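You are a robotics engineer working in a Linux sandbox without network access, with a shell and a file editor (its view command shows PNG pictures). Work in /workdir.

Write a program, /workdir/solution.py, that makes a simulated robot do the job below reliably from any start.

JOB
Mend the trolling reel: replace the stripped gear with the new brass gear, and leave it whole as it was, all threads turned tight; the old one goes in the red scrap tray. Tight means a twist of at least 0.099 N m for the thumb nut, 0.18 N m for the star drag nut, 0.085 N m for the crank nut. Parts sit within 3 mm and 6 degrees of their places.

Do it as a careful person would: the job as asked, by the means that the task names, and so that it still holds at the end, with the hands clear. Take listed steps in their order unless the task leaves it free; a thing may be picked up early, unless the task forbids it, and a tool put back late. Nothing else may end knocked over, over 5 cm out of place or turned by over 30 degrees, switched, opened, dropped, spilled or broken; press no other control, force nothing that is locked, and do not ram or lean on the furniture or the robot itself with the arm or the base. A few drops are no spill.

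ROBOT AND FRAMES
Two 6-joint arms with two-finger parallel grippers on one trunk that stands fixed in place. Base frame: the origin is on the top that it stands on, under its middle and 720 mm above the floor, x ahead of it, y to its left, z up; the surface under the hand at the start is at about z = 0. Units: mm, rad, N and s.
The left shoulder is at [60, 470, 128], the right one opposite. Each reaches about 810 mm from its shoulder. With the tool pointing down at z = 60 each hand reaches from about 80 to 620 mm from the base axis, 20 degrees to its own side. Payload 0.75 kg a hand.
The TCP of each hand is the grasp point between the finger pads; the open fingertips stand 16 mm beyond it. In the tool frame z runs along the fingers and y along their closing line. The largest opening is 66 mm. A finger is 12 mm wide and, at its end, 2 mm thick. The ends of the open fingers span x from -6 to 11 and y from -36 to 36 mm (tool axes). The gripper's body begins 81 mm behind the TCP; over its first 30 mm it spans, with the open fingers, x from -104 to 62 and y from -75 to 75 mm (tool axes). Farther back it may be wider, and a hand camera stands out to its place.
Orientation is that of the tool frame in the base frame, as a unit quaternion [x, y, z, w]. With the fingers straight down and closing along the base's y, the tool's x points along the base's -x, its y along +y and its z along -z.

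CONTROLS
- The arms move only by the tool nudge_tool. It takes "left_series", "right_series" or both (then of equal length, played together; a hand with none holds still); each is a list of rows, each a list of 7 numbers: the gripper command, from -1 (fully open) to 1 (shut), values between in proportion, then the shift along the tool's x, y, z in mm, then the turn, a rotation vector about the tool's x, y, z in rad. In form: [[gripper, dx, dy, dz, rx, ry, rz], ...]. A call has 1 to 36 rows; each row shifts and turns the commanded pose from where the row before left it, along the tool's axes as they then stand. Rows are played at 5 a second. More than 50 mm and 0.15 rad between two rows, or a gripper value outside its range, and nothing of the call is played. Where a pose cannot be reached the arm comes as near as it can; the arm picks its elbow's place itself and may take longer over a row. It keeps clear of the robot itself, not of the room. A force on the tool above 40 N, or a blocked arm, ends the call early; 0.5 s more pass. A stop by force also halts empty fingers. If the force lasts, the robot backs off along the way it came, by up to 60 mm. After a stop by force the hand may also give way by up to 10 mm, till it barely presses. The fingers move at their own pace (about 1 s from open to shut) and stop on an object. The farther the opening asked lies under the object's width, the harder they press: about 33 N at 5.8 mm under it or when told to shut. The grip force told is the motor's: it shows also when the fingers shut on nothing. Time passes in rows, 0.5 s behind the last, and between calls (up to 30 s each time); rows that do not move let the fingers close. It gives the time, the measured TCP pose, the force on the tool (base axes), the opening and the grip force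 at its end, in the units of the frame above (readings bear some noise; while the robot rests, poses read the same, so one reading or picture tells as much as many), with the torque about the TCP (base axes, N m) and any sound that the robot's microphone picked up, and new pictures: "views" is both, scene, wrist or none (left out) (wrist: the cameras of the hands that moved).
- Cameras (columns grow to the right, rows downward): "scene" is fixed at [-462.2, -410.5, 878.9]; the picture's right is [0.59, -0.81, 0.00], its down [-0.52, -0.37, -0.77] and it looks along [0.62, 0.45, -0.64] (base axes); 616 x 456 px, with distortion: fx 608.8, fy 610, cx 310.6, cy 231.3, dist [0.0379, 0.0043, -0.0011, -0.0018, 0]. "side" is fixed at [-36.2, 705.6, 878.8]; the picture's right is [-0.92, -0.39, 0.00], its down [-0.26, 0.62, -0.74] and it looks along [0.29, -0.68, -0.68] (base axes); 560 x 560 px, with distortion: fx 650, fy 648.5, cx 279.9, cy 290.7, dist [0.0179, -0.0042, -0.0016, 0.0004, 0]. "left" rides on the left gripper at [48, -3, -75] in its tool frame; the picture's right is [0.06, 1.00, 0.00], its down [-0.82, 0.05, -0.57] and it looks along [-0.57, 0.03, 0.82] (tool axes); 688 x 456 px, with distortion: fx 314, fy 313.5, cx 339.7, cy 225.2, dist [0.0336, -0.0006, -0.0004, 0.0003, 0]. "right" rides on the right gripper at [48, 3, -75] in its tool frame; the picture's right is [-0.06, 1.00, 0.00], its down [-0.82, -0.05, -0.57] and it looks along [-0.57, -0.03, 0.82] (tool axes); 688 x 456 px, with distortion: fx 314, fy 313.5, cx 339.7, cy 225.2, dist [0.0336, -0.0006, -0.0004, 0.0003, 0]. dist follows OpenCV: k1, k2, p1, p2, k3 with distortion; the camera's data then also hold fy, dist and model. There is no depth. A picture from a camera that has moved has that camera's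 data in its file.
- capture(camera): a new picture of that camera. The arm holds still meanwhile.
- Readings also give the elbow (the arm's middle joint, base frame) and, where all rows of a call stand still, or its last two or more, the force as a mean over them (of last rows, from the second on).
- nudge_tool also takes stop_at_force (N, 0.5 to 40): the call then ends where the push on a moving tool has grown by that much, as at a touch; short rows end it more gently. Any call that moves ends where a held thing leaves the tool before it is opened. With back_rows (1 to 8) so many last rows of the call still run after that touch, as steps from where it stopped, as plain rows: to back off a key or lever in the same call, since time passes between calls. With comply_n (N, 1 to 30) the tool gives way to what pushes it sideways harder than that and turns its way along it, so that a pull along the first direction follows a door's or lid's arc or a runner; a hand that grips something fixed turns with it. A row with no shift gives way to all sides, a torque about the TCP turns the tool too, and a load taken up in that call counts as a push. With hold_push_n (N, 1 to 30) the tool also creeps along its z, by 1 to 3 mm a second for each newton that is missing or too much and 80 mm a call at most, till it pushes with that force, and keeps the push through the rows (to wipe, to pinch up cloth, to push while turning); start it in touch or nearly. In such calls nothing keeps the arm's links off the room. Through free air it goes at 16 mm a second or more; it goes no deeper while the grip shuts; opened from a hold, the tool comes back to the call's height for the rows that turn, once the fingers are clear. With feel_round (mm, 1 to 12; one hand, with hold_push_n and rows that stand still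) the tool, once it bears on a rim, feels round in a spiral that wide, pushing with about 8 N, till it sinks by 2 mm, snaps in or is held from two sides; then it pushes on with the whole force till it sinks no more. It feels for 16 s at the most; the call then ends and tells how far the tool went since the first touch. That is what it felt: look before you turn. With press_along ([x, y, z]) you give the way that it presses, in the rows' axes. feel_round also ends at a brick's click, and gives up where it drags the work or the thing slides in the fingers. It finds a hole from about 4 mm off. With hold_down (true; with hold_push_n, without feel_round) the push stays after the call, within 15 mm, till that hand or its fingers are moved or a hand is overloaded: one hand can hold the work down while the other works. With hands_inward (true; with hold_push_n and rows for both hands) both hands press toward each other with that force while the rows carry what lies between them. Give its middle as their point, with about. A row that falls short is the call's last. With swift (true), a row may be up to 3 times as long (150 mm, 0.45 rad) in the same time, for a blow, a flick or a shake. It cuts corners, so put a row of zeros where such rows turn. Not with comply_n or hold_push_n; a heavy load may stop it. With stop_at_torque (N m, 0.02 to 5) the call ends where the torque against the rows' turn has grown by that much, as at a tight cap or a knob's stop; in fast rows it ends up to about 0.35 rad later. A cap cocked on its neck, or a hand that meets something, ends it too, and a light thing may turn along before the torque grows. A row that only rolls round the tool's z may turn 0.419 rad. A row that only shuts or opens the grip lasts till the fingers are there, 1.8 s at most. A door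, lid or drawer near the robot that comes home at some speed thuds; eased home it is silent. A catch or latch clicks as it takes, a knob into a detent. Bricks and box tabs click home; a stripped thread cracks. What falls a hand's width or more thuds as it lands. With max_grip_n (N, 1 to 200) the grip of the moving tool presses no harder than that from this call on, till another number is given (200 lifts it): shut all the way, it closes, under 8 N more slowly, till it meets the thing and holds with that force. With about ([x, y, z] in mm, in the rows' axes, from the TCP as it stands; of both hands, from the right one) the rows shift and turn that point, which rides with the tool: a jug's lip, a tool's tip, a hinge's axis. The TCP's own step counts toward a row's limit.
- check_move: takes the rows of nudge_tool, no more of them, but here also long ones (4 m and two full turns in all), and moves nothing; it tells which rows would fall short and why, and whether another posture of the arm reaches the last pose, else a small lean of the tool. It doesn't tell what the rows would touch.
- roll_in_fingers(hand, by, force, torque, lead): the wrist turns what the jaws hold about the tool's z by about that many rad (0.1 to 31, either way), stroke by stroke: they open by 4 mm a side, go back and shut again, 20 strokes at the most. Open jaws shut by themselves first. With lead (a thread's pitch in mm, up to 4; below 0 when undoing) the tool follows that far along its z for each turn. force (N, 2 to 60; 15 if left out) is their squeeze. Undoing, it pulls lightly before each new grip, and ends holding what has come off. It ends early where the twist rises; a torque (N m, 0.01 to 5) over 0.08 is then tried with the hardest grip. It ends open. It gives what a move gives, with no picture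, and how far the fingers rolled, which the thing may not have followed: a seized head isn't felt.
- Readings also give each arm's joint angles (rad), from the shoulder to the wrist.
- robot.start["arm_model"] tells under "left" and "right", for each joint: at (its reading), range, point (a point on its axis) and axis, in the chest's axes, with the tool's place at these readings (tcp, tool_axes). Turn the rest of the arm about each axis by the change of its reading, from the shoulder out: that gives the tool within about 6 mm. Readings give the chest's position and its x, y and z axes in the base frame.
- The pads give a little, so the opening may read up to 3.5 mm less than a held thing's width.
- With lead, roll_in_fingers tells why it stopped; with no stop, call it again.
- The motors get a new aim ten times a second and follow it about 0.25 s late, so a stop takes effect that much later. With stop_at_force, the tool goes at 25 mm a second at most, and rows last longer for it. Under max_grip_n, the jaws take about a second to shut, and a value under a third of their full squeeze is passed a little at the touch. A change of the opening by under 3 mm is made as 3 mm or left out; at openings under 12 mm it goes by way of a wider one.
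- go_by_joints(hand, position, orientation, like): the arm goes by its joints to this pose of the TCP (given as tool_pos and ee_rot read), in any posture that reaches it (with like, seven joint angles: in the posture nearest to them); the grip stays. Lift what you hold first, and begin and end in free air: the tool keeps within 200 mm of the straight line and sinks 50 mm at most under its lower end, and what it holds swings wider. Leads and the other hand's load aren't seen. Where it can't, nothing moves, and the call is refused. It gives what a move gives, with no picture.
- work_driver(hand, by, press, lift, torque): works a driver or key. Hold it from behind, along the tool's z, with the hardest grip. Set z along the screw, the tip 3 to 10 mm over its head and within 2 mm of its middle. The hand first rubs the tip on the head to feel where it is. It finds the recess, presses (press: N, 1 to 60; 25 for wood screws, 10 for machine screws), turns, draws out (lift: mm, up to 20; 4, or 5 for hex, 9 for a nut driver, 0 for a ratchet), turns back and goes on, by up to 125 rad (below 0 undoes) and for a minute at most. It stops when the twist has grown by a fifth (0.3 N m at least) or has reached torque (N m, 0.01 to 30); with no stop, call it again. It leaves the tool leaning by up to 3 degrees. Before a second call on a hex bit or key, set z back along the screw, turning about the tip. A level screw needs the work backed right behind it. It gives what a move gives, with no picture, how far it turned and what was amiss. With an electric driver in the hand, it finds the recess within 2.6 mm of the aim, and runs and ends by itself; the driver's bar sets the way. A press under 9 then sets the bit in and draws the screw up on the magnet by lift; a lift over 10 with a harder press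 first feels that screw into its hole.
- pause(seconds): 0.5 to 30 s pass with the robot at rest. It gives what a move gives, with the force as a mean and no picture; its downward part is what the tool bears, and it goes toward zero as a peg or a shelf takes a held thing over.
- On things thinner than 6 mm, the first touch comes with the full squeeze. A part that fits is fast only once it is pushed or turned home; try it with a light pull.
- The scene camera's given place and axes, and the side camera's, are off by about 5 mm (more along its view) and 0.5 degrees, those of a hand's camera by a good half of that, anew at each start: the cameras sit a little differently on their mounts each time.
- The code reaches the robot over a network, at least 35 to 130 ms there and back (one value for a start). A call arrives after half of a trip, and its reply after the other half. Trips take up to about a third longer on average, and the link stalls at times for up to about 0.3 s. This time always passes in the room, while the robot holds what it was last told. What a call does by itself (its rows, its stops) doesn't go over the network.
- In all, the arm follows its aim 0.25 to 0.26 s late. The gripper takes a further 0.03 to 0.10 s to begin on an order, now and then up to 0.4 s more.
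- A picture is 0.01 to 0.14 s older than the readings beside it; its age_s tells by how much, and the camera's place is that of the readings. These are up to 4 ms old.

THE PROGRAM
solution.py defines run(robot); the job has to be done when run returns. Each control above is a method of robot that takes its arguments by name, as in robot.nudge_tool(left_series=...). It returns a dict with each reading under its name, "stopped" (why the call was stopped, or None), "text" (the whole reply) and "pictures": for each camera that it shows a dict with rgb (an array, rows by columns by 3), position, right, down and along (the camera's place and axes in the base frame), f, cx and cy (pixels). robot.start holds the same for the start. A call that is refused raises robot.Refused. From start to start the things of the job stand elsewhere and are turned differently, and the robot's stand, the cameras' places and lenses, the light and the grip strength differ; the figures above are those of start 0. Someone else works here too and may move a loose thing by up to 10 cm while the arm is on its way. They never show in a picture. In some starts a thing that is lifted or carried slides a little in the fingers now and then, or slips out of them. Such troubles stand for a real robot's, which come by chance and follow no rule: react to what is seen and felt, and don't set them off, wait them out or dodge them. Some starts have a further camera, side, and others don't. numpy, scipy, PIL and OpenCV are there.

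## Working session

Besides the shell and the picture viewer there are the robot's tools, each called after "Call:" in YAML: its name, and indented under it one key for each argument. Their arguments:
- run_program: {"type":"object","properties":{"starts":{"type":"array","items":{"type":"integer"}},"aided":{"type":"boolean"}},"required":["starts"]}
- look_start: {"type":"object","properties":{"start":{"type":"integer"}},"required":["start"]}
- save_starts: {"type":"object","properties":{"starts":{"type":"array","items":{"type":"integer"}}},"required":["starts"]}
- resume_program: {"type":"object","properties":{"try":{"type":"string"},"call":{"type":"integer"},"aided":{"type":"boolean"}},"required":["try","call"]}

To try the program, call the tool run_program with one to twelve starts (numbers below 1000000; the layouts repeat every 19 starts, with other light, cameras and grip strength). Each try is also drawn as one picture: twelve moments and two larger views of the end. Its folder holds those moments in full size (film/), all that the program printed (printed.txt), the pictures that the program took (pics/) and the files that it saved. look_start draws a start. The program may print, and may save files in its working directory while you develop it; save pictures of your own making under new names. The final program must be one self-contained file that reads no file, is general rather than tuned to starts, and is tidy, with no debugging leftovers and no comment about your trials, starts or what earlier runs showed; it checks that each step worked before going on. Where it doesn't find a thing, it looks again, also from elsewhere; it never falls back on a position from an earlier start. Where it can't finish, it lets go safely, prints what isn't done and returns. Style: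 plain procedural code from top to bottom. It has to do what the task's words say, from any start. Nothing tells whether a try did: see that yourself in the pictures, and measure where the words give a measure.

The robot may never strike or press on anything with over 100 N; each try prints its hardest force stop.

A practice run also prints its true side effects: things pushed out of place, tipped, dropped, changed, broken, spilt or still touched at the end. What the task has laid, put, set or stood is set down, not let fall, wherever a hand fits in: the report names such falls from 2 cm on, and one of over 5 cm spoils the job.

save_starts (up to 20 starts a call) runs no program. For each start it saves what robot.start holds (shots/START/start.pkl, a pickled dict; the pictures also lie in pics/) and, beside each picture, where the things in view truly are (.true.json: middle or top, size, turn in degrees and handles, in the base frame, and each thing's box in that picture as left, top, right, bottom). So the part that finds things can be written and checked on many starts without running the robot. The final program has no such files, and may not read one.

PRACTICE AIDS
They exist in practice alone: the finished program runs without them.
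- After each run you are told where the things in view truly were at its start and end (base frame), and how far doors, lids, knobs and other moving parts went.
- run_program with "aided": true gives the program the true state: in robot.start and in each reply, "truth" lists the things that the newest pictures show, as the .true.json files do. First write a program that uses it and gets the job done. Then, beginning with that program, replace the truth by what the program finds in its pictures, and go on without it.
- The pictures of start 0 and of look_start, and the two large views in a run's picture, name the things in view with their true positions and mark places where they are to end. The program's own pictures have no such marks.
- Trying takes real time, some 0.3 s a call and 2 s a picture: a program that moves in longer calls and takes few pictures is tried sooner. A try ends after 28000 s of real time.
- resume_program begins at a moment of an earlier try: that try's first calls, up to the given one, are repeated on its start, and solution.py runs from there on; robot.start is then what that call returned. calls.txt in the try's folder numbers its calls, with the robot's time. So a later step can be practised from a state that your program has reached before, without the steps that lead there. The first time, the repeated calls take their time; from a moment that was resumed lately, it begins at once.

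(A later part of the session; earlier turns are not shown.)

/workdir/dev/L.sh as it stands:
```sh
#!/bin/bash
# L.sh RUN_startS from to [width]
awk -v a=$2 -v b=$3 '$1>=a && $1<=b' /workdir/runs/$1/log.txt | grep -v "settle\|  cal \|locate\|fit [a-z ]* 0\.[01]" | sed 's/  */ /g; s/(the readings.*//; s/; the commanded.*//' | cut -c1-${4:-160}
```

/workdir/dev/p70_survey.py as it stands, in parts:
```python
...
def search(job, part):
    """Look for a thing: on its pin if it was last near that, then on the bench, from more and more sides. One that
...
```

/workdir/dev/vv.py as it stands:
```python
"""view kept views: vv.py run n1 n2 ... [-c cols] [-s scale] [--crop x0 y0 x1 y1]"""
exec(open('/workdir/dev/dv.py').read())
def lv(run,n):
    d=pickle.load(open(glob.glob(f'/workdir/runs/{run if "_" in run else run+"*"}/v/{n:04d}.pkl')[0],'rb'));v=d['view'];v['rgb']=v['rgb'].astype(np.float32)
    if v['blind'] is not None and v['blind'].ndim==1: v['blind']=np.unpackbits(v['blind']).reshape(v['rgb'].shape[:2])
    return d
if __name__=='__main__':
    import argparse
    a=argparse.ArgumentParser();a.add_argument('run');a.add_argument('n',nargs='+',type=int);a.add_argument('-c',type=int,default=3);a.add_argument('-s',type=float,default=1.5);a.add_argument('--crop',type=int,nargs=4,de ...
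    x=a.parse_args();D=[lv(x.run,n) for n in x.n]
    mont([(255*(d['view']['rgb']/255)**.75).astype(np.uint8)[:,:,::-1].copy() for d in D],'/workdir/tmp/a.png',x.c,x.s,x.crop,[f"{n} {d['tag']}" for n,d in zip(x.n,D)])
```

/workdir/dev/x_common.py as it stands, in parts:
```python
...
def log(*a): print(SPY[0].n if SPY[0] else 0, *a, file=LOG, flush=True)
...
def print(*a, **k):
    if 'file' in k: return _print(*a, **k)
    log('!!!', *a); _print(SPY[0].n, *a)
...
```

Call:
run_program:
  starts: [1010,1011,1012,1013,1014,1015,1016,1017,1018,1019,1020,1021]

```text
start 1010: the program ran to its end; ended at 2126 s after 970 calls; force stops 0; side effects: none; picture: runs/051_start1010/film.png
truly, at the start (base frame, mm): new brass gear middle [1.0, -167.0, 8.0], turned -129.0 degrees; reel side cover middle [125.0, -110.0, 100.0], turned -90.0 degrees; reel crank middle [105.0, -110.0, 154.0], turned -90.0 degrees; thumb nut middle [133.0, -79.0, 113.0], turned -90.0 degrees; thumb nut middle [133.0, -141.0, 113.0], turned -90.0 degrees; star drag nut middle [105.0, -112.0, 123.0], turned -90.0 degrees; crank nut middle [105.0, -110.0, 153.0], turned -90.0 degrees; red scrap tray top [160.0, 119.0, 4.0], turned -56.0 degrees; rod handle leaflet middle [444.0, 630.0, 133.0], turned -90.0 degrees; reel seat middle [176.0, 765.0, 36.0], turned -74.0 degrees; blue trim ring middle [40.0, 633.0, 4.0], turned -121.0 degrees
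truly, at the end (base frame, mm): new brass gear middle [105.0, -110.0, 92.0], turned 141.0 degrees; reel side cover middle [125.0, -109.0, 100.0], turned -90.0 degrees; reel crank middle [105.0, -110.0, 154.0], turned -90.0 degrees; thumb nut middle [133.0, -79.0, 113.0], turned 97.0 degrees; thumb nut middle [133.0, -141.0, 113.0], turned 75.0 degrees; star drag nut middle [107.0, -108.0, 123.0], turned 45.0 degrees; crank nut middle [105.0, -110.0, 153.0], turned 87.0 degrees; stripped gear middle [161.0, 118.0, 12.0], turned 125.0 degrees; red scrap tray top [160.0, 119.0, 4.0], turned -56.0 degrees; rod handle leaflet middle [444.0, 630.0, 133.0], turned -90.0 degrees; blue trim ring middle [40.0, 633.0, 4.0], turned -121.0 degrees
965 The reel is mended, and the old gear is in the scrap tray.

start 1011: the program ran to its end; ended at 1990 s after 936 calls; force stops 0; side effects: none; picture: runs/051_start1011/film.png
truly, at the start (base frame, mm): new brass gear middle [118.0, -158.0, 8.0], turned -82.0 degrees; reel side cover middle [125.0, -10.0, 100.0], turned -90.0 degrees; reel crank middle [105.0, -10.0, 154.0], turned -90.0 degrees; thumb nut middle [133.0, 21.0, 113.0], turned -90.0 degrees; thumb nut middle [133.0, -41.0, 113.0], turned -90.0 degrees; star drag nut middle [105.0, -12.0, 123.0], turned -90.0 degrees; crank nut middle [105.0, -10.0, 153.0], turned -90.0 degrees; red scrap tray top [89.0, 164.0, 4.0], turned -76.0 degrees; reel leaflet middle [445.0, -77.0, 133.0], turned -79.0 degrees; red scrap tray middle [89.0, 164.0, 13.0], turned -76.0 degrees
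truly, at the end (base frame, mm): new brass gear middle [105.0, -10.0, 92.0], turned -81.0 degrees; reel side cover middle [125.0, -10.0, 100.0], turned -90.0 degrees; reel crank middle [105.0, -10.0, 154.0], turned -90.0 degrees; thumb nut middle [133.0, 21.0, 113.0], turned 84.0 degrees; thumb nut middle [133.0, -41.0, 113.0], turned 83.0 degrees; star drag nut middle [107.0, -10.0, 123.0], turned -10.0 degrees; crank nut middle [105.0, -10.0, 153.0], turned 79.0 degrees; stripped gear middle [89.0, 162.0, 12.0], turned 105.0 degrees; red scrap tray top [89.0, 164.0, 4.0], turned -76.0 degrees; rod handle leaflet middle [444.0, 730.0, 133.0], turned -90.0 degrees
931 The reel is mended, and the old gear is in the scrap tray.

start 1012: the program ran to its end; ended at 2102 s after 974 calls; force stops 0; side effects: none; picture: runs/051_start1012/film.png
truly, at the start (base frame, mm): new brass gear middle [98.0, -280.0, 8.0], turned 127.0 degrees; reel side cover middle [125.0, -60.0, 100.0], turned -90.0 degrees; reel crank middle [105.0, -60.0, 154.0], turned -90.0 degrees; thumb nut middle [133.0, -29.0, 113.0], turned -90.0 degrees; thumb nut middle [133.0, -91.0, 113.0], turned -90.0 degrees; star drag nut middle [105.0, -62.0, 123.0], turned -90.0 degrees; crank nut middle [105.0, -60.0, 153.0], turned -90.0 degrees; red scrap tray top [187.0, 145.0, 4.0], turned -99.0 degrees; rod handle leaflet middle [444.0, 680.0, 133.0], turned -90.0 degrees; reel leaflet middle [429.0, -178.0, 133.0], turned -81.0 degrees
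truly, at the end (base frame, mm): new brass gear middle [105.0, -60.0, 92.0], turned 126.0 degrees; reel side cover middle [125.0, -60.0, 100.0], turned -91.0 degrees; reel crank middle [105.0, -60.0, 154.0], turned -90.0 degrees; thumb nut middle [133.0, -29.0, 113.0], turned 89.0 degrees; thumb nut middle [133.0, -91.0, 113.0], turned 77.0 degrees; star drag nut middle [107.0, -58.0, 123.0], turned 46.0 degrees; crank nut middle [105.0, -60.0, 153.0], turned 82.0 degrees; stripped gear middle [188.0, 145.0, 12.0], turned -98.0 degrees; red scrap tray top [187.0, 145.0, 4.0], turned -99.0 degrees; rod handle leaflet middle [444.0, 680.0, 133.0], turned -90.0 degrees; reel leaflet middle [429.0, -178.0, 133.0], turned -81.0 degrees
969 The reel is mended, and the old gear is in the scrap tray.

start 1013: the program ran to its end; ended at 2017 s after 940 calls; force stops 0; side effects: none; picture: runs/051_start1013/film.png
truly, at the start (base frame, mm): new brass gear middle [10.0, -143.0, 8.0], turned 8.0 degrees; reel side cover middle [125.0, -110.0, 100.0], turned -90.0 degrees; reel crank middle [105.0, -110.0, 154.0], turned -90.0 degrees; thumb nut middle [133.0, -79.0, 113.0], turned -90.0 degrees; thumb nut middle [133.0, -141.0, 113.0], turned -90.0 degrees; star drag nut middle [105.0, -112.0, 123.0], turned -90.0 degrees; crank nut middle [105.0, -110.0, 153.0], turned -90.0 degrees; red scrap tray top [166.0, 118.0, 4.0], turned -114.0 degrees; rod handle leaflet middle [444.0, 630.0, 133.0], turned -90.0 degrees; reel leaflet middle [481.0, -161.0, 133.0], turned -99.0 degrees; reel seat middle [176.0, 765.0, 36.0], turned -74.0 degrees; blue trim ring middle [40.0, 633.0, 4.0], turned -121.0 degrees
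truly, at the end (base frame, mm): new brass gear middle [105.0, -110.0, 92.0], turned -92.0 degrees; reel side cover middle [125.0, -110.0, 100.0], turned -90.0 degrees; reel crank middle [105.0, -110.0, 154.0], turned -90.0 degrees; thumb nut middle [133.0, -79.0, 113.0], turned 76.0 degrees; thumb nut middle [133.0, -141.0, 113.0], turned 47.0 degrees; star drag nut middle [107.0, -108.0, 123.0], turned 44.0 degrees; crank nut middle [105.0, -110.0, 153.0], turned 50.0 degrees; stripped gear middle [166.0, 115.0, 12.0], turned -114.0 degrees; red scrap tray top [166.0, 118.0, 4.0], turned -114.0 degrees; rod handle leaflet middle [444.0, 630.0, 133.0], turned -90.0 degrees; reel leaflet middle [481.0, -161.0, 133.0], turned -99.0 degrees; blue trim ring middle [40.0, 633.0, 4.0], turned -121.0 degrees
935 The reel is mended, and the old gear is in the scrap tray.

start 1014: the program ran to its end; ended at 2092 s after 960 calls; force stops 0; side effects: none; picture: runs/051_start1014/film.png
truly, at the start (base frame, mm): new brass gear middle [101.0, -258.0, 8.0], turned -164.0 degrees; reel side cover middle [125.0, -110.0, 100.0], turned -90.0 degrees; reel crank middle [105.0, -110.0, 154.0], turned -90.0 degrees; thumb nut middle [133.0, -79.0, 113.0], turned -90.0 degrees; thumb nut middle [133.0, -141.0, 113.0], turned -90.0 degrees; star drag nut middle [105.0, -112.0, 123.0], turned -90.0 degrees; crank nut middle [105.0, -110.0, 153.0], turned -90.0 degrees; red scrap tray top [195.0, 133.0, 4.0], turned -54.0 degrees; rod handle leaflet middle [444.0, 630.0, 133.0], turned -90.0 degrees; reel leaflet middle [436.0, -101.0, 133.0], turned -85.0 degrees
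truly, at the end (base frame, mm): new brass gear middle [105.0, -110.0, 92.0], turned -157.0 degrees; reel side cover middle [125.0, -110.0, 100.0], turned -90.0 degrees; reel crank middle [105.0, -110.0, 154.0], turned -90.0 degrees; thumb nut middle [133.0, -79.0, 113.0], turned 91.0 degrees; thumb nut middle [133.0, -141.0, 113.0], turned 80.0 degrees; star drag nut middle [107.0, -108.0, 123.0], turned 45.0 degrees; crank nut middle [105.0, -110.0, 153.0], turned 72.0 degrees; stripped gear middle [194.0, 131.0, 12.0], turned 126.0 degrees; red scrap tray top [195.0, 133.0, 4.0], turned -54.0 degrees; rod handle leaflet middle [444.0, 630.0, 133.0], turned -90.0 degrees; blue trim ring middle [40.0, 633.0, 4.0], turned -121.0 degrees
955 The reel is mended, and the old gear is in the scrap tray.

start 1015: the program ran to its end; ended at 2003 s after 977 calls; force stops 0; side effects: none; picture: runs/051_start1015/film.png
truly, at the start (base frame, mm): new brass gear middle [114.0, -142.0, 8.0], turned 86.0 degrees; reel side cover middle [125.0, -10.0, 100.0], turned -90.0 degrees; reel crank middle [105.0, -10.0, 154.0], turned -90.0 degrees; thumb nut middle [133.0, 21.0, 113.0], turned -90.0 degrees; thumb nut middle [133.0, -41.0, 113.0], turned -90.0 degrees; star drag nut middle [105.0, -12.0, 123.0], turned -90.0 degrees; crank nut middle [105.0, -10.0, 153.0], turned -90.0 degrees; red scrap tray top [152.0, 165.0, 4.0], turned -116.0 degrees; reel leaflet middle [416.0, 7.0, 133.0], turned -72.0 degrees; red scrap tray middle [152.0, 165.0, 13.0], turned -116.0 degrees
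truly, at the end (base frame, mm): new brass gear middle [105.0, -10.0, 92.0], turned 86.0 degrees; reel side cover middle [125.0, -10.0, 100.0], turned -91.0 degrees; reel crank middle [105.0, -10.0, 154.0], turned -90.0 degrees; thumb nut middle [133.0, 21.0, 113.0], turned 96.0 degrees; thumb nut middle [133.0, -41.0, 113.0], turned 83.0 degrees; star drag nut middle [107.0, -8.0, 123.0], turned 45.0 degrees; crank nut middle [105.0, -10.0, 153.0], turned 69.0 degrees; stripped gear middle [152.0, 164.0, 12.0], turned -116.0 degrees; red scrap tray top [152.0, 165.0, 4.0], turned -116.0 degrees; rod handle leaflet middle [444.0, 730.0, 133.0], turned -90.0 degrees
476 Trouble: the new gear does not stand where it should.
972 The reel is mended, and the old gear is in the scrap tray.

start 1016: the program ran to its end; ended at 1956 s after 948 calls; force stops 0; side effects: none; picture: runs/051_start1016/film.png
truly, at the start (base frame, mm): new brass gear middle [16.0, -96.0, 8.0], turned 19.0 degrees; reel side cover middle [125.0, -10.0, 100.0], turned -90.0 degrees; reel crank middle [105.0, -10.0, 154.0], turned -90.0 degrees; thumb nut middle [133.0, 21.0, 113.0], turned -90.0 degrees; thumb nut middle [133.0, -41.0, 113.0], turned -90.0 degrees; star drag nut middle [105.0, -12.0, 123.0], turned -90.0 degrees; crank nut middle [105.0, -10.0, 153.0], turned -90.0 degrees; red scrap tray top [39.0, 210.0, 4.0], turned -90.0 degrees; reel leaflet middle [326.0, -116.0, 133.0], turned -92.0 degrees; red scrap tray middle [39.0, 210.0, 13.0], turned -90.0 degrees
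truly, at the end (base frame, mm): new brass gear middle [105.0, -10.0, 92.0], turned 88.0 degrees; reel side cover middle [125.0, -10.0, 100.0], turned -90.0 degrees; reel crank middle [105.0, -10.0, 154.0], turned -90.0 degrees; thumb nut middle [133.0, 21.0, 113.0], turned 113.0 degrees; thumb nut middle [133.0, -41.0, 113.0], turned -5.0 degrees; star drag nut middle [107.0, -8.0, 123.0], turned 46.0 degrees; crank nut middle [105.0, -10.0, 153.0], turned 73.0 degrees; stripped gear middle [39.0, 208.0, 12.0], turned 90.0 degrees; red scrap tray top [39.0, 210.0, 4.0], turned -90.0 degrees; reel leaflet middle [326.0, -116.0, 133.0], turned -92.0 degrees; rod handle leaflet middle [444.0, 730.0, 133.0], turned -90.0 degrees
393 Trouble: the side cover has slipped out of the fingers.
943 The reel is mended, and the old gear is in the scrap tray.

start 1017: the program ran to its end; ended at 2074 s after 978 calls; force stops 0; side effects: none; picture: runs/051_start1017/film.png
truly, at the start (base frame, mm): new brass gear middle [148.0, -126.0, 8.0], turned -83.0 degrees; reel side cover middle [125.0, -10.0, 100.0], turned -90.0 degrees; reel crank middle [105.0, -10.0, 154.0], turned -90.0 degrees; thumb nut middle [133.0, 21.0, 113.0], turned -90.0 degrees; thumb nut middle [133.0, -41.0, 113.0], turned -90.0 degrees; star drag nut middle [105.0, -12.0, 123.0], turned -90.0 degrees; crank nut middle [105.0, -10.0, 153.0], turned -90.0 degrees; red scrap tray top [90.0, 189.0, 4.0], turned -57.0 degrees; reel leaflet middle [391.0, -41.0, 133.0], turned -73.0 degrees; red scrap tray middle [90.0, 189.0, 13.0], turned -57.0 degrees
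truly, at the end (base frame, mm): new brass gear middle [105.0, -10.0, 92.0], turned -83.0 degrees; reel side cover middle [125.0, -10.0, 100.0], turned -90.0 degrees; reel crank middle [105.0, -10.0, 154.0], turned -90.0 degrees; thumb nut middle [133.0, 21.0, 113.0], turned 95.0 degrees; thumb nut middle [133.0, -41.0, 113.0], turned 85.0 degrees; star drag nut middle [107.0, -8.0, 123.0], turned 45.0 degrees; crank nut middle [105.0, -10.0, 153.0], turned 74.0 degrees; stripped gear middle [90.0, 186.0, 12.0], turned 123.0 degrees; red scrap tray top [90.0, 189.0, 4.0], turned -57.0 degrees; rod handle leaflet middle [444.0, 730.0, 133.0], turned -90.0 degrees
562 Trouble: the thumb nut does not stand where it should.
973 The reel is mended, and the old gear is in the scrap tray.

start 1018: the program ran to its end; ended at 1893 s after 876 calls; force stops 0; side effects: none; picture: runs/051_start1018/film.png
truly, at the start (base frame, mm): new brass gear middle [228.0, -207.0, 8.0], turned -160.0 degrees; reel side cover middle [125.0, -110.0, 100.0], turned -90.0 degrees; reel crank middle [105.0, -110.0, 154.0], turned -90.0 degrees; thumb nut middle [133.0, -79.0, 113.0], turned -90.0 degrees; thumb nut middle [133.0, -141.0, 113.0], turned -90.0 degrees; star drag nut middle [105.0, -112.0, 123.0], turned -90.0 degrees; crank nut middle [105.0, -110.0, 153.0], turned -90.0 degrees; red scrap tray top [136.0, 54.0, 4.0], turned -93.0 degrees; rod handle leaflet middle [444.0, 630.0, 133.0], turned -90.0 degrees; reel leaflet middle [420.0, -155.0, 133.0], turned -100.0 degrees; reel seat middle [176.0, 765.0, 36.0], turned -74.0 degrees
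truly, at the end (base frame, mm): new brass gear middle [105.0, -110.0, 92.0], turned -156.0 degrees; reel side cover middle [125.0, -110.0, 100.0], turned -89.0 degrees; reel crank middle [315.0, -12.0, 17.0], turned -90.0 degrees; thumb nut middle [133.0, -79.0, 113.0], turned 91.0 degrees; thumb nut middle [133.0, -141.0, 113.0], turned 71.0 degrees; star drag nut middle [107.0, -108.0, 123.0], turned 46.0 degrees; crank nut middle [238.0, -373.0, 8.0], turned 120.0 degrees; stripped gear middle [138.0, 54.0, 12.0], turned -93.0 degrees; red scrap tray top [136.0, 54.0, 4.0], turned -93.0 degrees; rod handle leaflet middle [444.0, 630.0, 133.0], turned -90.0 degrees; reel leaflet middle [420.0, -155.0, 133.0], turned -100.0 degrees
793 Trouble: the crank does not stand where it should.
804 Trouble: the right hand has no room for the crank.
815 Trouble: the right hand has no room for the crank.
827 Trouble: the right hand has no room for the crank.
838 Trouble: the right hand has no room for the crank.
849 Trouble: the right hand has no room for the crank.
860 Trouble: the right hand has no room for the crank.
871 Trouble: the right hand has no room for the crank.
871 Stopped: giving up on the crank. Not done: refit the crank, refit the crank nut.

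start 1019: the program ran to its end; ended at 1558 s after 807 calls; force stops 0; side effects: none; picture: runs/051_start1019/film.png
truly, at the start (base frame, mm): new brass gear middle [19.0, -171.0, 8.0], turned -33.0 degrees; reel side cover middle [125.0, -110.0, 100.0], turned -90.0 degrees; reel crank middle [105.0, -110.0, 154.0], turned -90.0 degrees; thumb nut middle [133.0, -79.0, 113.0], turned -90.0 degrees; thumb nut middle [133.0, -141.0, 113.0], turned -90.0 degrees; star drag nut middle [105.0, -112.0, 123.0], turned -90.0 degrees; crank nut middle [105.0, -110.0, 153.0], turned -90.0 degrees; red scrap tray top [112.0, 102.0, 4.0], turned -89.0 degrees; rod handle leaflet middle [444.0, 630.0, 133.0], turned -90.0 degrees; reel leaflet middle [433.0, -137.0, 133.0], turned -88.0 degrees; reel seat middle [176.0, 765.0, 36.0], turned -74.0 degrees; blue trim ring middle [40.0, 633.0, 4.0], turned -121.0 degrees
truly, at the end (base frame, mm): new brass gear middle [105.0, -110.0, 92.0], turned 177.0 degrees; reel side cover middle [125.0, -110.0, 100.0], turned -90.0 degrees; reel crank middle [274.0, -99.0, 17.0], turned -90.0 degrees; thumb nut middle [182.0, -83.0, 22.0], turned 16.0 degrees; thumb nut middle [139.0, -249.0, 9.0], turned -180.0 degrees; star drag nut middle [61.0, -248.0, 7.0], turned 180.0 degrees; crank nut middle [244.0, -370.0, 8.0], turned 173.0 degrees; stripped gear middle [115.0, 102.0, 12.0], turned -30.0 degrees; red scrap tray top [112.0, 102.0, 4.0], turned -89.0 degrees; rod handle leaflet middle [444.0, 630.0, 133.0], turned -90.0 degrees; reel leaflet middle [433.0, -137.0, 133.0], turned -88.0 degrees
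401 Trouble: the thumb nut has slipped out of the fingers.
501 Trouble: the old gear does not stand where it should.
651 Trouble: the right hand has no room for the thumb nut.
658 Trouble: the right hand has no room for the thumb nut.
695 Trouble: the right hand has no room for the thumb nut.
711 Trouble: the right hand has no room for the thumb nut.
742 Trouble: the right hand has no room for the thumb nut.
764 Trouble: the right hand has no room for the thumb nut.
780 Trouble: the right hand has no room for the thumb nut.
802 Trouble: the right hand has no room for the thumb nut.
802 Stopped: giving up on the thumb nut. Not done: refit the thumb nut, refit the thumb nut, refit the star drag nut, refit the crank, refit the crank nut.

start 1020: the program ran to its end; ended at 2260 s after 1058 calls; force stops 0; side effects: none; picture: runs/051_start1020/film.png
truly, at the start (base frame, mm): new brass gear middle [199.0, -6.0, 8.0], turned 144.0 degrees; reel side cover middle [125.0, -110.0, 100.0], turned -90.0 degrees; reel crank middle [105.0, -110.0, 154.0], turned -90.0 degrees; thumb nut middle [133.0, -79.0, 113.0], turned -90.0 degrees; thumb nut middle [133.0, -141.0, 113.0], turned -90.0 degrees; star drag nut middle [105.0, -112.0, 123.0], turned -90.0 degrees; crank nut middle [105.0, -110.0, 153.0], turned -90.0 degrees; red scrap tray top [44.0, 165.0, 4.0], turned -122.0 degrees; rod handle leaflet middle [444.0, 630.0, 133.0], turned -90.0 degrees; reel leaflet middle [386.0, -100.0, 133.0], turned -103.0 degrees; reel seat middle [176.0, 765.0, 36.0], turned -74.0 degrees; blue trim ring middle [40.0, 633.0, 4.0], turned -121.0 degrees
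truly, at the end (base frame, mm): new brass gear middle [105.0, -110.0, 92.0], turned 95.0 degrees; reel side cover middle [125.0, -110.0, 100.0], turned -90.0 degrees; reel crank middle [105.0, -110.0, 154.0], turned -90.0 degrees; thumb nut middle [133.0, -79.0, 113.0], turned 93.0 degrees; thumb nut middle [133.0, -141.0, 113.0], turned 58.0 degrees; star drag nut middle [107.0, -108.0, 123.0], turned 46.0 degrees; crank nut middle [105.0, -110.0, 153.0], turned 88.0 degrees; stripped gear middle [46.0, 163.0, 12.0], turned -112.0 degrees; red scrap tray top [44.0, 165.0, 4.0], turned -122.0 degrees; rod handle leaflet middle [444.0, 630.0, 133.0], turned -90.0 degrees; reel leaflet middle [386.0, -100.0, 133.0], turned -103.0 degrees
1053 The reel is mended, and the old gear is in the scrap tray.

start 1021: the program ran to its end; ended at 2216 s after 1069 calls; force stops 0; side effects: none; picture: runs/051_start1021/film.png
truly, at the start (base frame, mm): new brass gear middle [81.0, -200.0, 8.0], turned -152.0 degrees; reel side cover middle [125.0, -10.0, 100.0], turned -90.0 degrees; reel crank middle [105.0, -10.0, 154.0], turned -90.0 degrees; thumb nut middle [133.0, 21.0, 113.0], turned -90.0 degrees; thumb nut middle [133.0, -41.0, 113.0], turned -90.0 degrees; star drag nut middle [105.0, -12.0, 123.0], turned -90.0 degrees; crank nut middle [105.0, -10.0, 153.0], turned -90.0 degrees; red scrap tray top [20.0, 128.0, 4.0], turned -105.0 degrees; reel leaflet middle [483.0, -129.0, 133.0], turned -93.0 degrees; rod handle leaflet middle [444.0, 730.0, 133.0], turned -90.0 degrees
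truly, at the end (base frame, mm): new brass gear middle [105.0, -10.0, 92.0], turned 150.0 degrees; reel side cover middle [125.0, -10.0, 100.0], turned -90.0 degrees; reel crank middle [105.0, -10.0, 154.0], turned -90.0 degrees; thumb nut middle [133.0, 21.0, 113.0], turned 63.0 degrees; thumb nut middle [133.0, -41.0, 113.0], turned 83.0 degrees; star drag nut middle [107.0, -8.0, 123.0], turned 45.0 degrees; crank nut middle [105.0, -10.0, 153.0], turned 79.0 degrees; stripped gear middle [19.0, 125.0, 12.0], turned -105.0 degrees; red scrap tray top [20.0, 128.0, 4.0], turned -105.0 degrees; rod handle leaflet middle [444.0, 730.0, 133.0], turned -90.0 degrees
892 Trouble: the crank does not stand where it should.
1064 The reel is mended, and the old gear is in the scrap tray.
```

```bash
cd /workdir; grep "CHECKPOINT\|leaflet" runs/051_start1018/log.txt | cut -c1-200 | tail -3;  grep "leaflet" runs/051_start1018/log.txt | cut -c1-200; dev/L.sh 051_start1018 785 816 150 | head -30; echo; dev/L.sh 051_start1019 385 425 150 | head -50
```

```text
618 CHECKPOINT refit thumb nut t 1292.7 02:01
689 CHECKPOINT refit thumb nut t 1474.7 02:04
787 CHECKPOINT refit star drag nut t 1716.0 02:08
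45 leaflet [ 325. -140.    0.] yaw -10.0 lean 0.0 tray [145.4  52.7   0. ] yaw 87.8 lean 0.0 gear [ 233.5 -210.2    0. ] yaw -0.0 lean 0.0
785 < screw_down 56 None
785 > check_seated star drag nut right
787 fit star drag nut 0.61 126 [ 110. -112.1 115.3] yaw 81.9 lean 0.1 by [ 0. -0.1 -0.7] 
787 on pin True match 0.83
787 < check_seated 2 None
787 CHECKPOINT refit star drag nut t 1716.0 02:08
787 > pick_up crank right
793 !!! Trouble: the crank does not stand where it should.
793 > free_hand
796 < free_hand 3
796 > search crank
800 fit crank 0.97 62 [319.4 -15.1 0. ] yaw 0.4 lean 0.1 by [1.1 0.9 0. ] 
800 fit crank 0.40 20 [316.1 -10.8 0. ] yaw 0.4 lean 0.0 by [ 5.5 -0.6 0. ] 
804 fit crank 0.64 122 [319.2 -14.8 -0. ] yaw 0.3 lean 0.3 by [-0.5 -0. -0. ] 
804 fit crank 0.40 42 [304.5 -14.2 -0. ] yaw 1.6 lean 0.0 by [-4.3 -0.6 -0. ] 
804 < search 8 bench [319.2 -14.8 -0. ] yaw 0.3 lean 0.0
804 > pick_up crank right
804 !!! Trouble: the right hand has no room for the crank.
804 > free_hand
807 < free_hand 3
807 > search crank
811 fit crank 0.92 78 [319.4 -14.7 -0. ] yaw 0.3 lean 0.2 by [ 0.8 0.7 -0. ] 
815 fit crank 0.65 128 [319. -14.9 -0.1] yaw 0.4 lean 0.3 by [ 0.3 -0.6 -0.1] 
815 fit crank 0.40 44 [304.3 -14.1 -0. ] yaw 1.6 lean 0.0 by [-4.6 0.1 -0. ] 
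815 < search 8 bench [319. -14.9 -0.1] yaw 0.4 lean 0.0
815 > pick_up crank right
815 !!! Trouble: the right hand has no room for the crank.
815 > free_hand

385 swing 9.0 -> 4.4 t 774.4 tip [131.1 -84.4 120.2] yaw -118.4 lean 0.7 w 15.0 17.5 F [2.8, 6.2, -4.3] Tz 0.04 q6 -2.91
399 grip t 804.2 tip [129.8 -85.9 113.7] yaw -89.6 lean 1.7 w 14.3 18.0 F [-1.3, 5.3, -0.1] Tz 0.07 q6 2.85
400 stroke True z109.0 t 808.0 tip [124.6 -92.6 114.9] yaw -119.5 lean 2.6 w 14.1 18.5 F [-7.0, -10.9, 9.1] Tz -0.15 q6 -2.91
401 # nudge_tool heard: thud | stopped in row 4 (right hand): the held thing left the tool
401 !!! Trouble: the thumb nut has slipped out of the fingers.
401 > free_hand
404 < free_hand 3
404 > search thumb nut
407 on pin False match 0.07
410 fit thumb nut 0.21 8 [263.8 -76.3 -0. ] yaw -118.4 lean 0.0 by [ 0.4 -2.4 -0. ] 
410 fit thumb nut 0.27 9 [ 264.3 -134.9 0. ] yaw -118.4 lean 0.0 by [1. 0.3 0. ] 
410 < search 6 bench [ 89.5 -87.8 0. ] yaw -118.4 lean 0.0
410 CHECKPOINT park thumb nut t 826.8 01:54
411 spot [ 210. -255. 0.] yaw -30.0 lean 0.0
411 > take_off side cover right
414 fit side cover 0.91 159 [ 102. -116. 83.6] yaw 0.0 lean 0.1 by [-0. 0. -0.4] 
414 on pin True match 0.90
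418 fit side cover 0.86 222 [ 101.9 -116. 83.7] yaw 0.2 lean 0.1 by [-0.1 -0. 0.1] 
418 on pin True match 0.74
420 fit side cover 0.88 235 [ 102. -116. 83.7] yaw 0.2 lean 0.2 by [-0. -0. 0.] 
420 on pin True match 0.71
422 grip t 846.7 tip [ 102.4 -113.3 106.6] yaw 90.1 lean 0.3 w 29.1 33.0 F [1.1, 4.6, 2.4] Tz 0.0 q6 -0.21
423 push to 126.6 t 849.3 tip [ 102. -114. 123.2] yaw 90.1 lean 0.3 w 29.1 33.3 F [1.2, 5.3, -2.4] Tz 0.03 q6 -0.20
424 push to 143.2 t 852.0 tip [ 101.7 -113.9 139. ] yaw 90.0 lean 0.3 w 29.1 33.0 F [0.1, 3.2, -3.5] Tz 0.04 q6 -0.20
425 push to 159.0 t 854.6 tip [ 102.5 -115.2 154.9] yaw 90.1 lean 0.5 w 29.1 32.9 F [-1.5, -2.8, -6.3] Tz -0.02 q6 -0.21
```

```bash
cd /workdir; cat dev/p27_shapes.py; ls runs/051_start1018/v | tail -22 | tr '\n' ' '; echo; ls runs/051_start1019/v | awk -F. '$1>395 && $1<430' | tr '\n' ' '; ls runs/051_start1019/v | awk -F. '$1>630' | tr '\n' ' '
```

```text
# ---------------------------------------------------------------------------------------------
# The shapes of the reel, its parts and the things round it. The reel's frame is on the bench
# under the shaft, with x toward the reel's middle. A part's frame is at its foot.
# ---------------------------------------------------------------------------------------------

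SIDES = (-1, 1)
REEL = [block(59.7, 74.1, 0, 12.5, "wood", "t", (20, 0)),
        *[block(24.9, 7.4, 12.5, 30.6, "wood", "tb", (20, 50 * y)) for y in SIDES],
        *[disc(3.1, 12.5, 16.7, "shiny", "tb", (20 + 50 * x, 64.6 * y)) for x in SIDES for y in SIDES],
        *[disc(2.4, 30.6, 33.8, "shiny", "tb", (20 + 14 * x, 50 * y)) for x in SIDES for y in SIDES],
        disc(41.9, 12.5, 84, "shiny", "t", (20, 0)), disc(4.5, 84, 96, "pin", "", (20, 0)),
        block(3, 36, 45, 60, "shiny", "", (73, 0)), block(6, 11, 45, 60, "shiny", "", (66, 0)),
        disc(4.9, 84, 137, "pin", "s"), block(3, 4.4, 137, 144, "pin"), disc(2.8, 144, 153, "pin", "s"),
        disc(2.8, 153, 154, "pin", "ts", top=1.7),
        *[disc(2.3, 84, 112.4, "pin", "s", (28, 31 * y)) for y in SIDES],
        *[disc(2.3, 112.4, 113, "pin", "t", (28, 31 * y), 1.35) for y in SIDES]]
COVER = [disc(41.7, 18, 20, "red", "t", (20, 0)), disc(41.7, 0, 18, "shiny", "", (20, 0)),
         disc(14.65, 20, 32, "red", "tb"), disc(6.15, 32, 32.05, "hole", "t"),
         *[disc(3.35, 20, 20.05, "hole", "t", (28, 31 * y)) for y in SIDES]]
THUMB_NUT = [disc(7.8, 0, 16.8, "shiny"), disc(7.8, 16.8, 18.2, "shiny", top=6.7), disc(6.7, 18.2, 18.3, "steel", "t")]
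STAR = [*[solid(True, 12.7, 6.1, 6.4, 14, "gold", "tb", carry(frame(yaw=yaw), (-14, 0, 0)), yaw)
          for yaw in range(0, 360, 72)],
        disc(9, 0, 6.4, "gold"), disc(5.5, 14, 14.05, "hole", "t")]
CRANK = [disc(10, 0, 7.9, "shiny"), disc(10, 7.9, 8, "steel", "t"), block(7, 51.7, 2, 6, "steel", "t"),
         *[disc(8.7, 6, 29, "black", "s", (0, 43.9 * y)) for y in SIDES],
         *[disc(8.7, 29, 33, "black", "tbs", (0, 43.9 * y), 6.4) for y in SIDES]]
CRANK_NUT = [disc(8.85, 0, 13, "blue", "bs"), disc(8.85, 13, 15, "blue", "tbs", top=7.15)]
TRAY_FLOOR = 4
TRAY = [block(51.1, 38.1, 0, TRAY_FLOOR, "red"), *[block(1.7, 41.5, 0, 26, "red", "t", (52.8 * x, 0)) for x in SIDES],
        *[block(51.1, 1.7, 0, 26, "red", "t", (0, 39.8 * y)) for y in SIDES]]
LEAFLET = [block(6.7, 210, 0, 26.5 * (k + 0.5), "paper", "", (13.4 * (k + 0.5), 0)) for k in range(10)]
POST = [disc(46, 0, 50, "shiny"), disc(24, 50, 400, "shiny", "", (-8, 0))]


0745.pkl 0751.pkl 0757.pkl 0764.pkl 0772.pkl 0778.pkl 0787.pkl 0793.pkl 0800.pkl 0804.pkl 0811.pkl 0815.pkl 0822.pkl 0827.pkl 0834.pkl 0838.pkl 0845.pkl 0849.pkl 0856.pkl 0860.pkl 0867.pkl 0871.pkl 
0407.pkl 0410.pkl 0414.pkl 0418.pkl 0420.pkl 0631.pkl 0643.pkl 0651.pkl 0658.pkl 0665.pkl 0668.pkl 0671.pkl 0674.pkl 0677.pkl 0680.pkl 0683.pkl 0686.pkl 0689.pkl 0692.pkl 0695.pkl 0702.pkl 0705.pkl 0708.pkl 0711.pkl 0718.pkl 0721.pkl 0724.pkl 0727.pkl 0730.pkl 0733.pkl 0736.pkl 0739.pkl 0742.pkl 0749.pkl 0752.pkl 0755.pkl 0758.pkl 0761.pkl 0764.pkl 0771.pkl 0774.pkl 0777.pkl 0780.pkl 0787.pkl 0790.pkl 0793.pkl 0796.pkl 0799.pkl 0802.pkl 
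```

```bash
cd /workdir; dev/L.sh 051_start1019 315 401 150 | grep "grip\|stroke\|swing\|take_off" | cut -c1-140 | tail -26; python3 dev/vv.py 051_start1019 407 410 643 651 -c 2 -s 1 --crop 0 0 688 456; cp tmp/a.png tmp/b.png; python3 dev/vv.py 051_start1018 800 804 -c 2 -s 1 --crop 0 0 688 456
```

```text
329 grip t 652.9 tip [129.9 -84.7 110.9] yaw -90.1 lean 0.1 w 14.8 32.8 F [-2.3, -7.9, 0.1] Tz -0.02 q6 2.88
330 stroke True z104.7 t 656.7 tip [130. -84.6 111.8] yaw -118.0 lean 0.1 w 14.8 33.3 F [-1.5, -0.7, 2.9] Tz -0.01 q6 -2.92
331 swing 9.0 -> -0.1 t 658.1 tip [130. -84.6 111.7] yaw -118.0 lean 0.2 w 14.8 33.5 F [2.8, 11.2, -10.6] Tz -0.01 q6 -2.92
338 grip t 672.4 tip [129.7 -84.3 112.4] yaw -87.8 lean 0.4 w 14.6 19.0 F [-1.1, -8.3, 0.5] Tz -0.02 q6 2.84
339 stroke True z105.5 t 676.2 tip [129.9 -84.6 112.8] yaw -118.6 lean 0.4 w 14.4 18.0 F [1.9, 6.5, 4.7] Tz -0.07 q6 -2.91
340 swing 9.0 -> -0.1 t 677.6 tip [129.9 -84.5 112.7] yaw -118.6 lean 0.5 w 14.4 18.9 F [4.7, 18.7, -3.9] Tz -0.04 q6 -2.91
347 grip t 691.4 tip [129.8 -84.1 113.3] yaw -88.4 lean 0.2 w 14.7 19.3 F [-1.2, 0.2, 0.4] Tz 0.02 q6 2.85
348 stroke True z106.2 t 695.2 tip [129.9 -84.2 114. ] yaw -117.8 lean 0.0 w 14.4 17.8 F [-0.3, -0.6, -0.5] Tz -0.05 q6 -2.92
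349 swing 9.0 -> 0.0 t 696.6 tip [129.9 -84.3 114. ] yaw -117.6 lean 0.0 w 14.3 18.2 F [4.8, 19.0, -5.4] Tz 0.03 q6 -2.92
355 grip t 708.9 tip [129.7 -84.9 113.2] yaw -88.0 lean 0.1 w 15.0 18.0 F [-1.4, 0.1, 0.9] Tz -0.02 q6 2.84
356 stroke True z106.9 t 712.7 tip [129.6 -85. 113.8] yaw -118.0 lean 0.1 w 15.0 18.1 F [-0.4, 4.5, 2.9] Tz -0.07 q6 -2.92
357 swing 9.0 -> -0.0 t 714.1 tip [129.6 -85.1 113.8] yaw -117.8 lean 0.2 w 15.0 18.5 F [1.1, 13.5, -10.3] Tz 0.0 q6 -2.92
362 grip t 723.9 tip [129.7 -85.6 113.8] yaw -87.6 lean 0.3 w 14.8 19.0 F [-0.1, -0.9, -0.5] Tz -0.04 q6 2.83
363 stroke True z107.7 t 727.7 tip [129.3 -85.4 114.5] yaw -118.3 lean 0.4 w 14.8 19.5 F [-1.3, -0.9, -0.6] Tz -0.1 q6 -2.91
364 swing 9.0 -> -0.1 t 729.1 tip [129.4 -85.5 114.4] yaw -118.3 lean 0.5 w 14.8 19.0 F [3.8, 18.6, -5.8] Tz -0.02 q6 -2.92
369 grip t 739.0 tip [129.6 -84.9 114. ] yaw -88.4 lean 0.1 w 14.4 17.5 F [-1.1, -5.6, -0.6] Tz 0.0 q6 2.85
370 stroke True z108.4 t 742.8 tip [129.6 -84.8 114.3] yaw -118.2 lean 0.1 w 14.1 19.2 F [0.3, 8.9, 8.5] Tz -0.11 q6 -2.91
371 swing 9.0 -> -0.0 t 744.2 tip [129.6 -84.8 114.2] yaw -118.1 lean 0.4 w 14.1 18.6 F [3.8, 21.0, -4.0] Tz 0.01 q6 -2.91
376 grip t 754.1 tip [129.7 -84.7 115.2] yaw -88.0 lean 0.2 w 14.8 19.5 F [-1.5, -2.4, 0.1] Tz 0.0 q6 2.84
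377 stroke True z109.0 t 757.9 tip [130. -84.6 115.6] yaw -118.4 lean 0.1 w 14.8 19.4 F [1.2, 8.1, 6.4] Tz 0.01 q6 -2.91
378 swing 9.0 -> 3.7 t 759.3 tip [129.9 -84.6 119.3] yaw -118.4 lean 0.6 w 14.8 19.9 F [0.4, 2.9, -7.3] Tz -0.03 q6 -2.91
383 grip t 769.2 tip [130.1 -84.2 115.5] yaw -88.7 lean 0.2 w 15.0 17.5 F [-2.5, -5.3, 0.2] Tz -0.04 q6 2.85
384 stroke True z109.0 t 773.0 tip [130.3 -84.4 115.8] yaw -118.4 lean 0.1 w 15.0 18.5 F [1.1, 4.2, 2.3] Tz -0.05 q6 -2.91
385 swing 9.0 -> 4.4 t 774.4 tip [131.1 -84.4 120.2] yaw -118.4 lean 0.7 w 15.0 17.5 F [2.8, 6.2, -4.3] Tz 0.04 q6 -2.91
399 grip t 804.2 tip [129.8 -85.9 113.7] yaw -89.6 lean 1.7 w 14.3 18.0 F [-1.3, 5.3, -0.1] Tz 0.07 q6 2.85
400 stroke True z109.0 t 808.0 tip [124.6 -92.6 114.9] yaw -119.5 lean 2.6 w 14.1 18.5 F [-7.0, -10.9, 9.1] Tz -0.15 q6 -2.91
```

View /workdir/tmp/b.png

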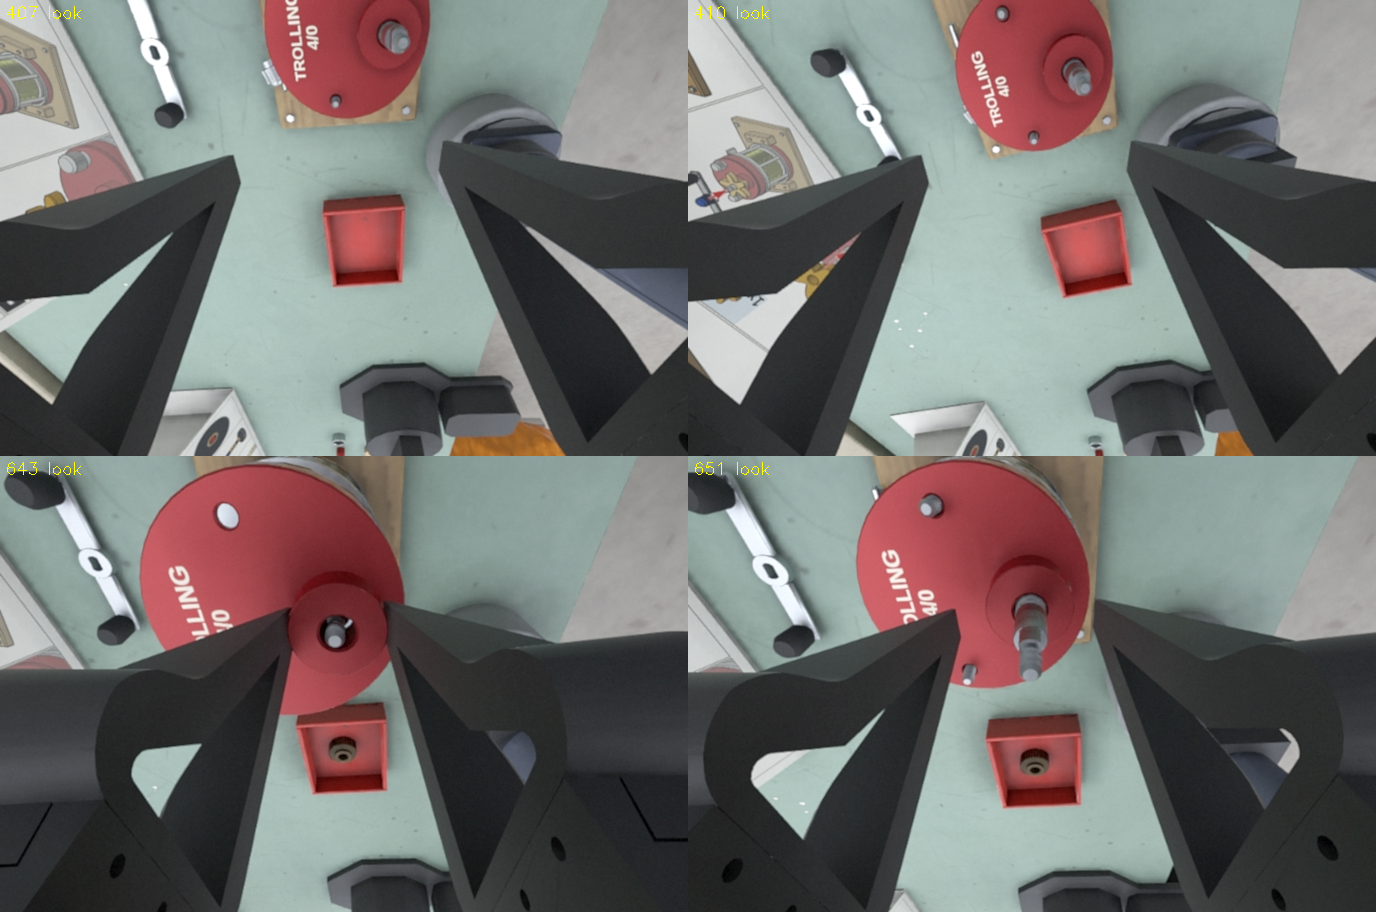

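View /workdir/tmp/a.png

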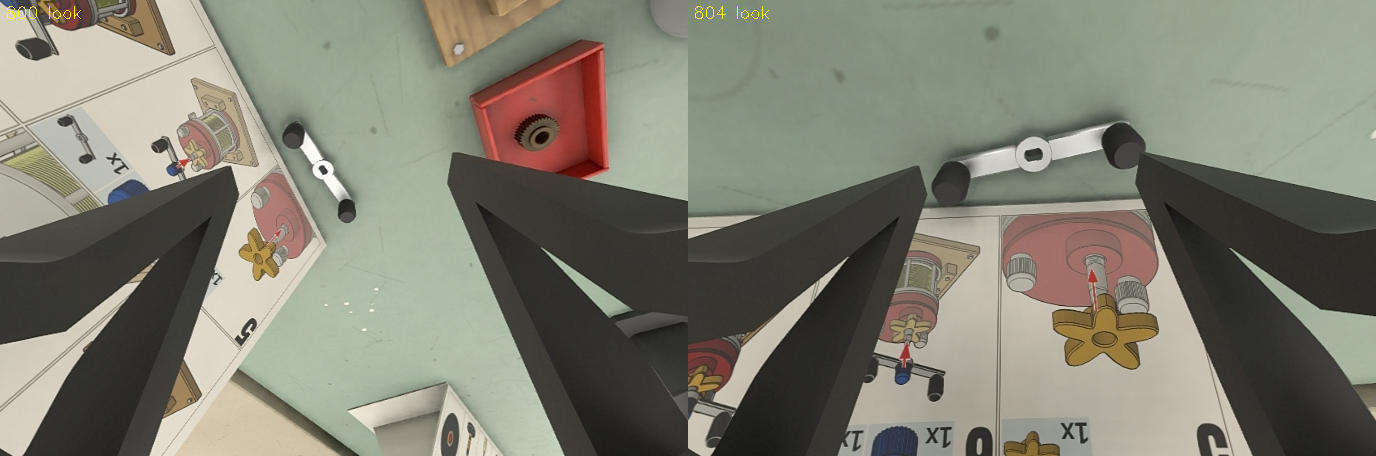

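```bash
cd /workdir; python3 - <<'E'
import glob,re,collections,numpy as np
H=collections.defaultdict(list);S=collections.Counter();N=0
for f in sorted(glob.glob('runs/0[2-5]*/log.txt')):
    r=int(f.split('/')[1][:3])
    if r not in (29,38,43,46,51): continue
    N+=1;ph=None
    for l in open(f):
        m=re.search(r'> (take_off|put_on|free_hand|pick_up|set_down) ?(.*?)( right| left)?$',l)
        if m: ph=(m[1],m[2])
        m=re.search(r'swing 9.0 -> (-?[\d.]+)',l)
        if m: H[ph].append(float(m[1]))
        m=re.search(r'!!! Trouble: the (.*) has (slipped|shifted)',l)
        if m: S[m[1],m[2],ph[0]]+=1; print(f.split('/')[1],l.split()[0],m[1],m[2],ph[0]) if 'nut' in m[1] and 'star' not in m[1] else 0
for k,v in H.items(): print(k,len(v),np.histogram(v,[-9,.3,.6,1,1.5,2,3,4,5,6,7,20])[0])
print(N,sorted(S.items()))
E
cat dev/t_room.py
```

```text
029_start15 909 crank nut shifted put_on
029_start15 950 crank nut shifted put_on
051_start1019 401 thumb nut slipped take_off
('take_off', 'crank nut') 357 [268  26   3   5   4   0   0   0   1   4  46]
('take_off', 'star drag nut') 408 [344  11   1   0   0   0   0   0   1   4  47]
('take_off', 'thumb nut') 716 [545  42  11  11   2   1   1   2   4  12  85]
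('put_on', 'thumb nut') 98 [90  8  0  0  0  0  0  0  0  0  0]
('put_on', 'star drag nut') 39 [38  0  0  0  0  0  0  0  0  0  1]
('put_on', 'crank nut') 46 [44  2  0  0  0  0  0  0  0  0  0]
('free_hand', '') 3 [0 0 0 0 0 0 0 0 0 0 3]
51 [(('crank', 'slipped', 'put_on'), 3), (('crank', 'slipped', 'set_down'), 1), (('crank nut', 'shifted', 'put_on'), 2), (('new gear', 'slipped', 'pick_up'), 3), (('new gear', 'slipped', 'put_on'), 1), (('side cover', 'slipped', 'take_off'), 1), (('star drag nut', 'shifted', 'put_on'), 1), (('star drag nut', 'slipped', 'set_down'), 1), (('star drag nut', 'slipped', 'take_off'), 1), (('thumb nut', 'slipped', 'take_off'), 1)]
"""Monte Carlo: share of displaced parts for which no grip has room."""
exec(open('/workdir/dev/dv.py').read())
class Fake:
    def check_move(s,**k): return {'text':'ok'}
post=rim_points([disc(46,0,50,'x')]+[disc(32,0,z,'x','',(-8,0)) for z in range(70,300,20)])
_in=in_reach
def in_reach(arm,goal): return clearance(goal,66,post)>-8 and _in(arm,goal)
rng=np.random.default_rng(1);out={}
for f in sorted(glob.glob('/workdir/runs/038*/ck_*.pkl')):
    job,more=pickle.load(open(f,'rb'))
    if more[0]!='scrap': continue
    for a,b in zip(job['parts'],make_parts()): a.update({k:x for k,x in b.items() if k not in('place','pose')})
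    arm=job['arms']['right'];arm['robot']=Fake();arm['joints']=joints_at(arm,tips_at((200,-250,200),60),np.array([1,0,0,0,1.5,0.]));arm['command']=arm['joints'].copy()
    for i in (7,5,4,3,2,1,0):
        p=job['parts'][i];home=p['pose'].copy()
        for k,rest in enumerate(p['rests']):
            for _ in range(int(sys.argv[1])*(3 if i in(7,1) else 1)):
                p.update(rest)
                while 1:
                    a=rng.uniform(0,6.28);p['pose']=frame(home[:3,3]+rng.uniform(20,100)*np.array([np.cos(a),np.sin(a),0]),rng.uniform(0,360))
                    mine=rim_points(placed(p['shape'],p['pose']))[:,:2];o=obstacles(job,p);o=o[o[:,2]<60][:,:2]
                    d=np.linalg.norm(mine[:,None]-o[None],axis=2).min();c=carry(inverse(job['reel']),p['pose'][:3,3]);lf=carry(inverse(job['leaflet']),p['pose'][:3,3])
                    if d>8 and mine[:,0].min()>-50 and not(abs(c[0]-20)<60 and abs(c[1])<75) and length(p['pose'][:2,3])>50 and not(lf[0]>0 and abs(lf[1])<210) and reaches(arm,p['pose'][:3,3]) and all(length(q['pose'][:2,3]-p['pose'][:2,3])>40 for q in job['parts'] if q is not p): break
                def ok(j):
                    try: best_grip(arm,j,p,p['pose']);return 1+p['cramped']
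                    except RuntimeError: return 0
                r=ok(job)
                if not r: r=3*bool(ok(dict(job,parts=[q for q in job['parts'] if q['place']=='reel' or q is job['parts'][-1]])))
                if not r and len(sys.argv)>2: print(p['name'],k,p['pose'][:2,3].round(),round(yaw_of(p['pose'])),'reel',job['reel'][:2,3].round(),'leaflet',lf[0].round())
                out.setdefault((p['name'],k),[]).append(r)
        p.update(p['rests'][0],place='reel',pose=job['reel']@p['seat'])
for k,v in out.items(): print(k,len(v),'plain %.2f lean %.2f after clearing %.2f none %.2f'%tuple(np.mean(np.array(v)==x) for x in (1,2,3,0)))
```

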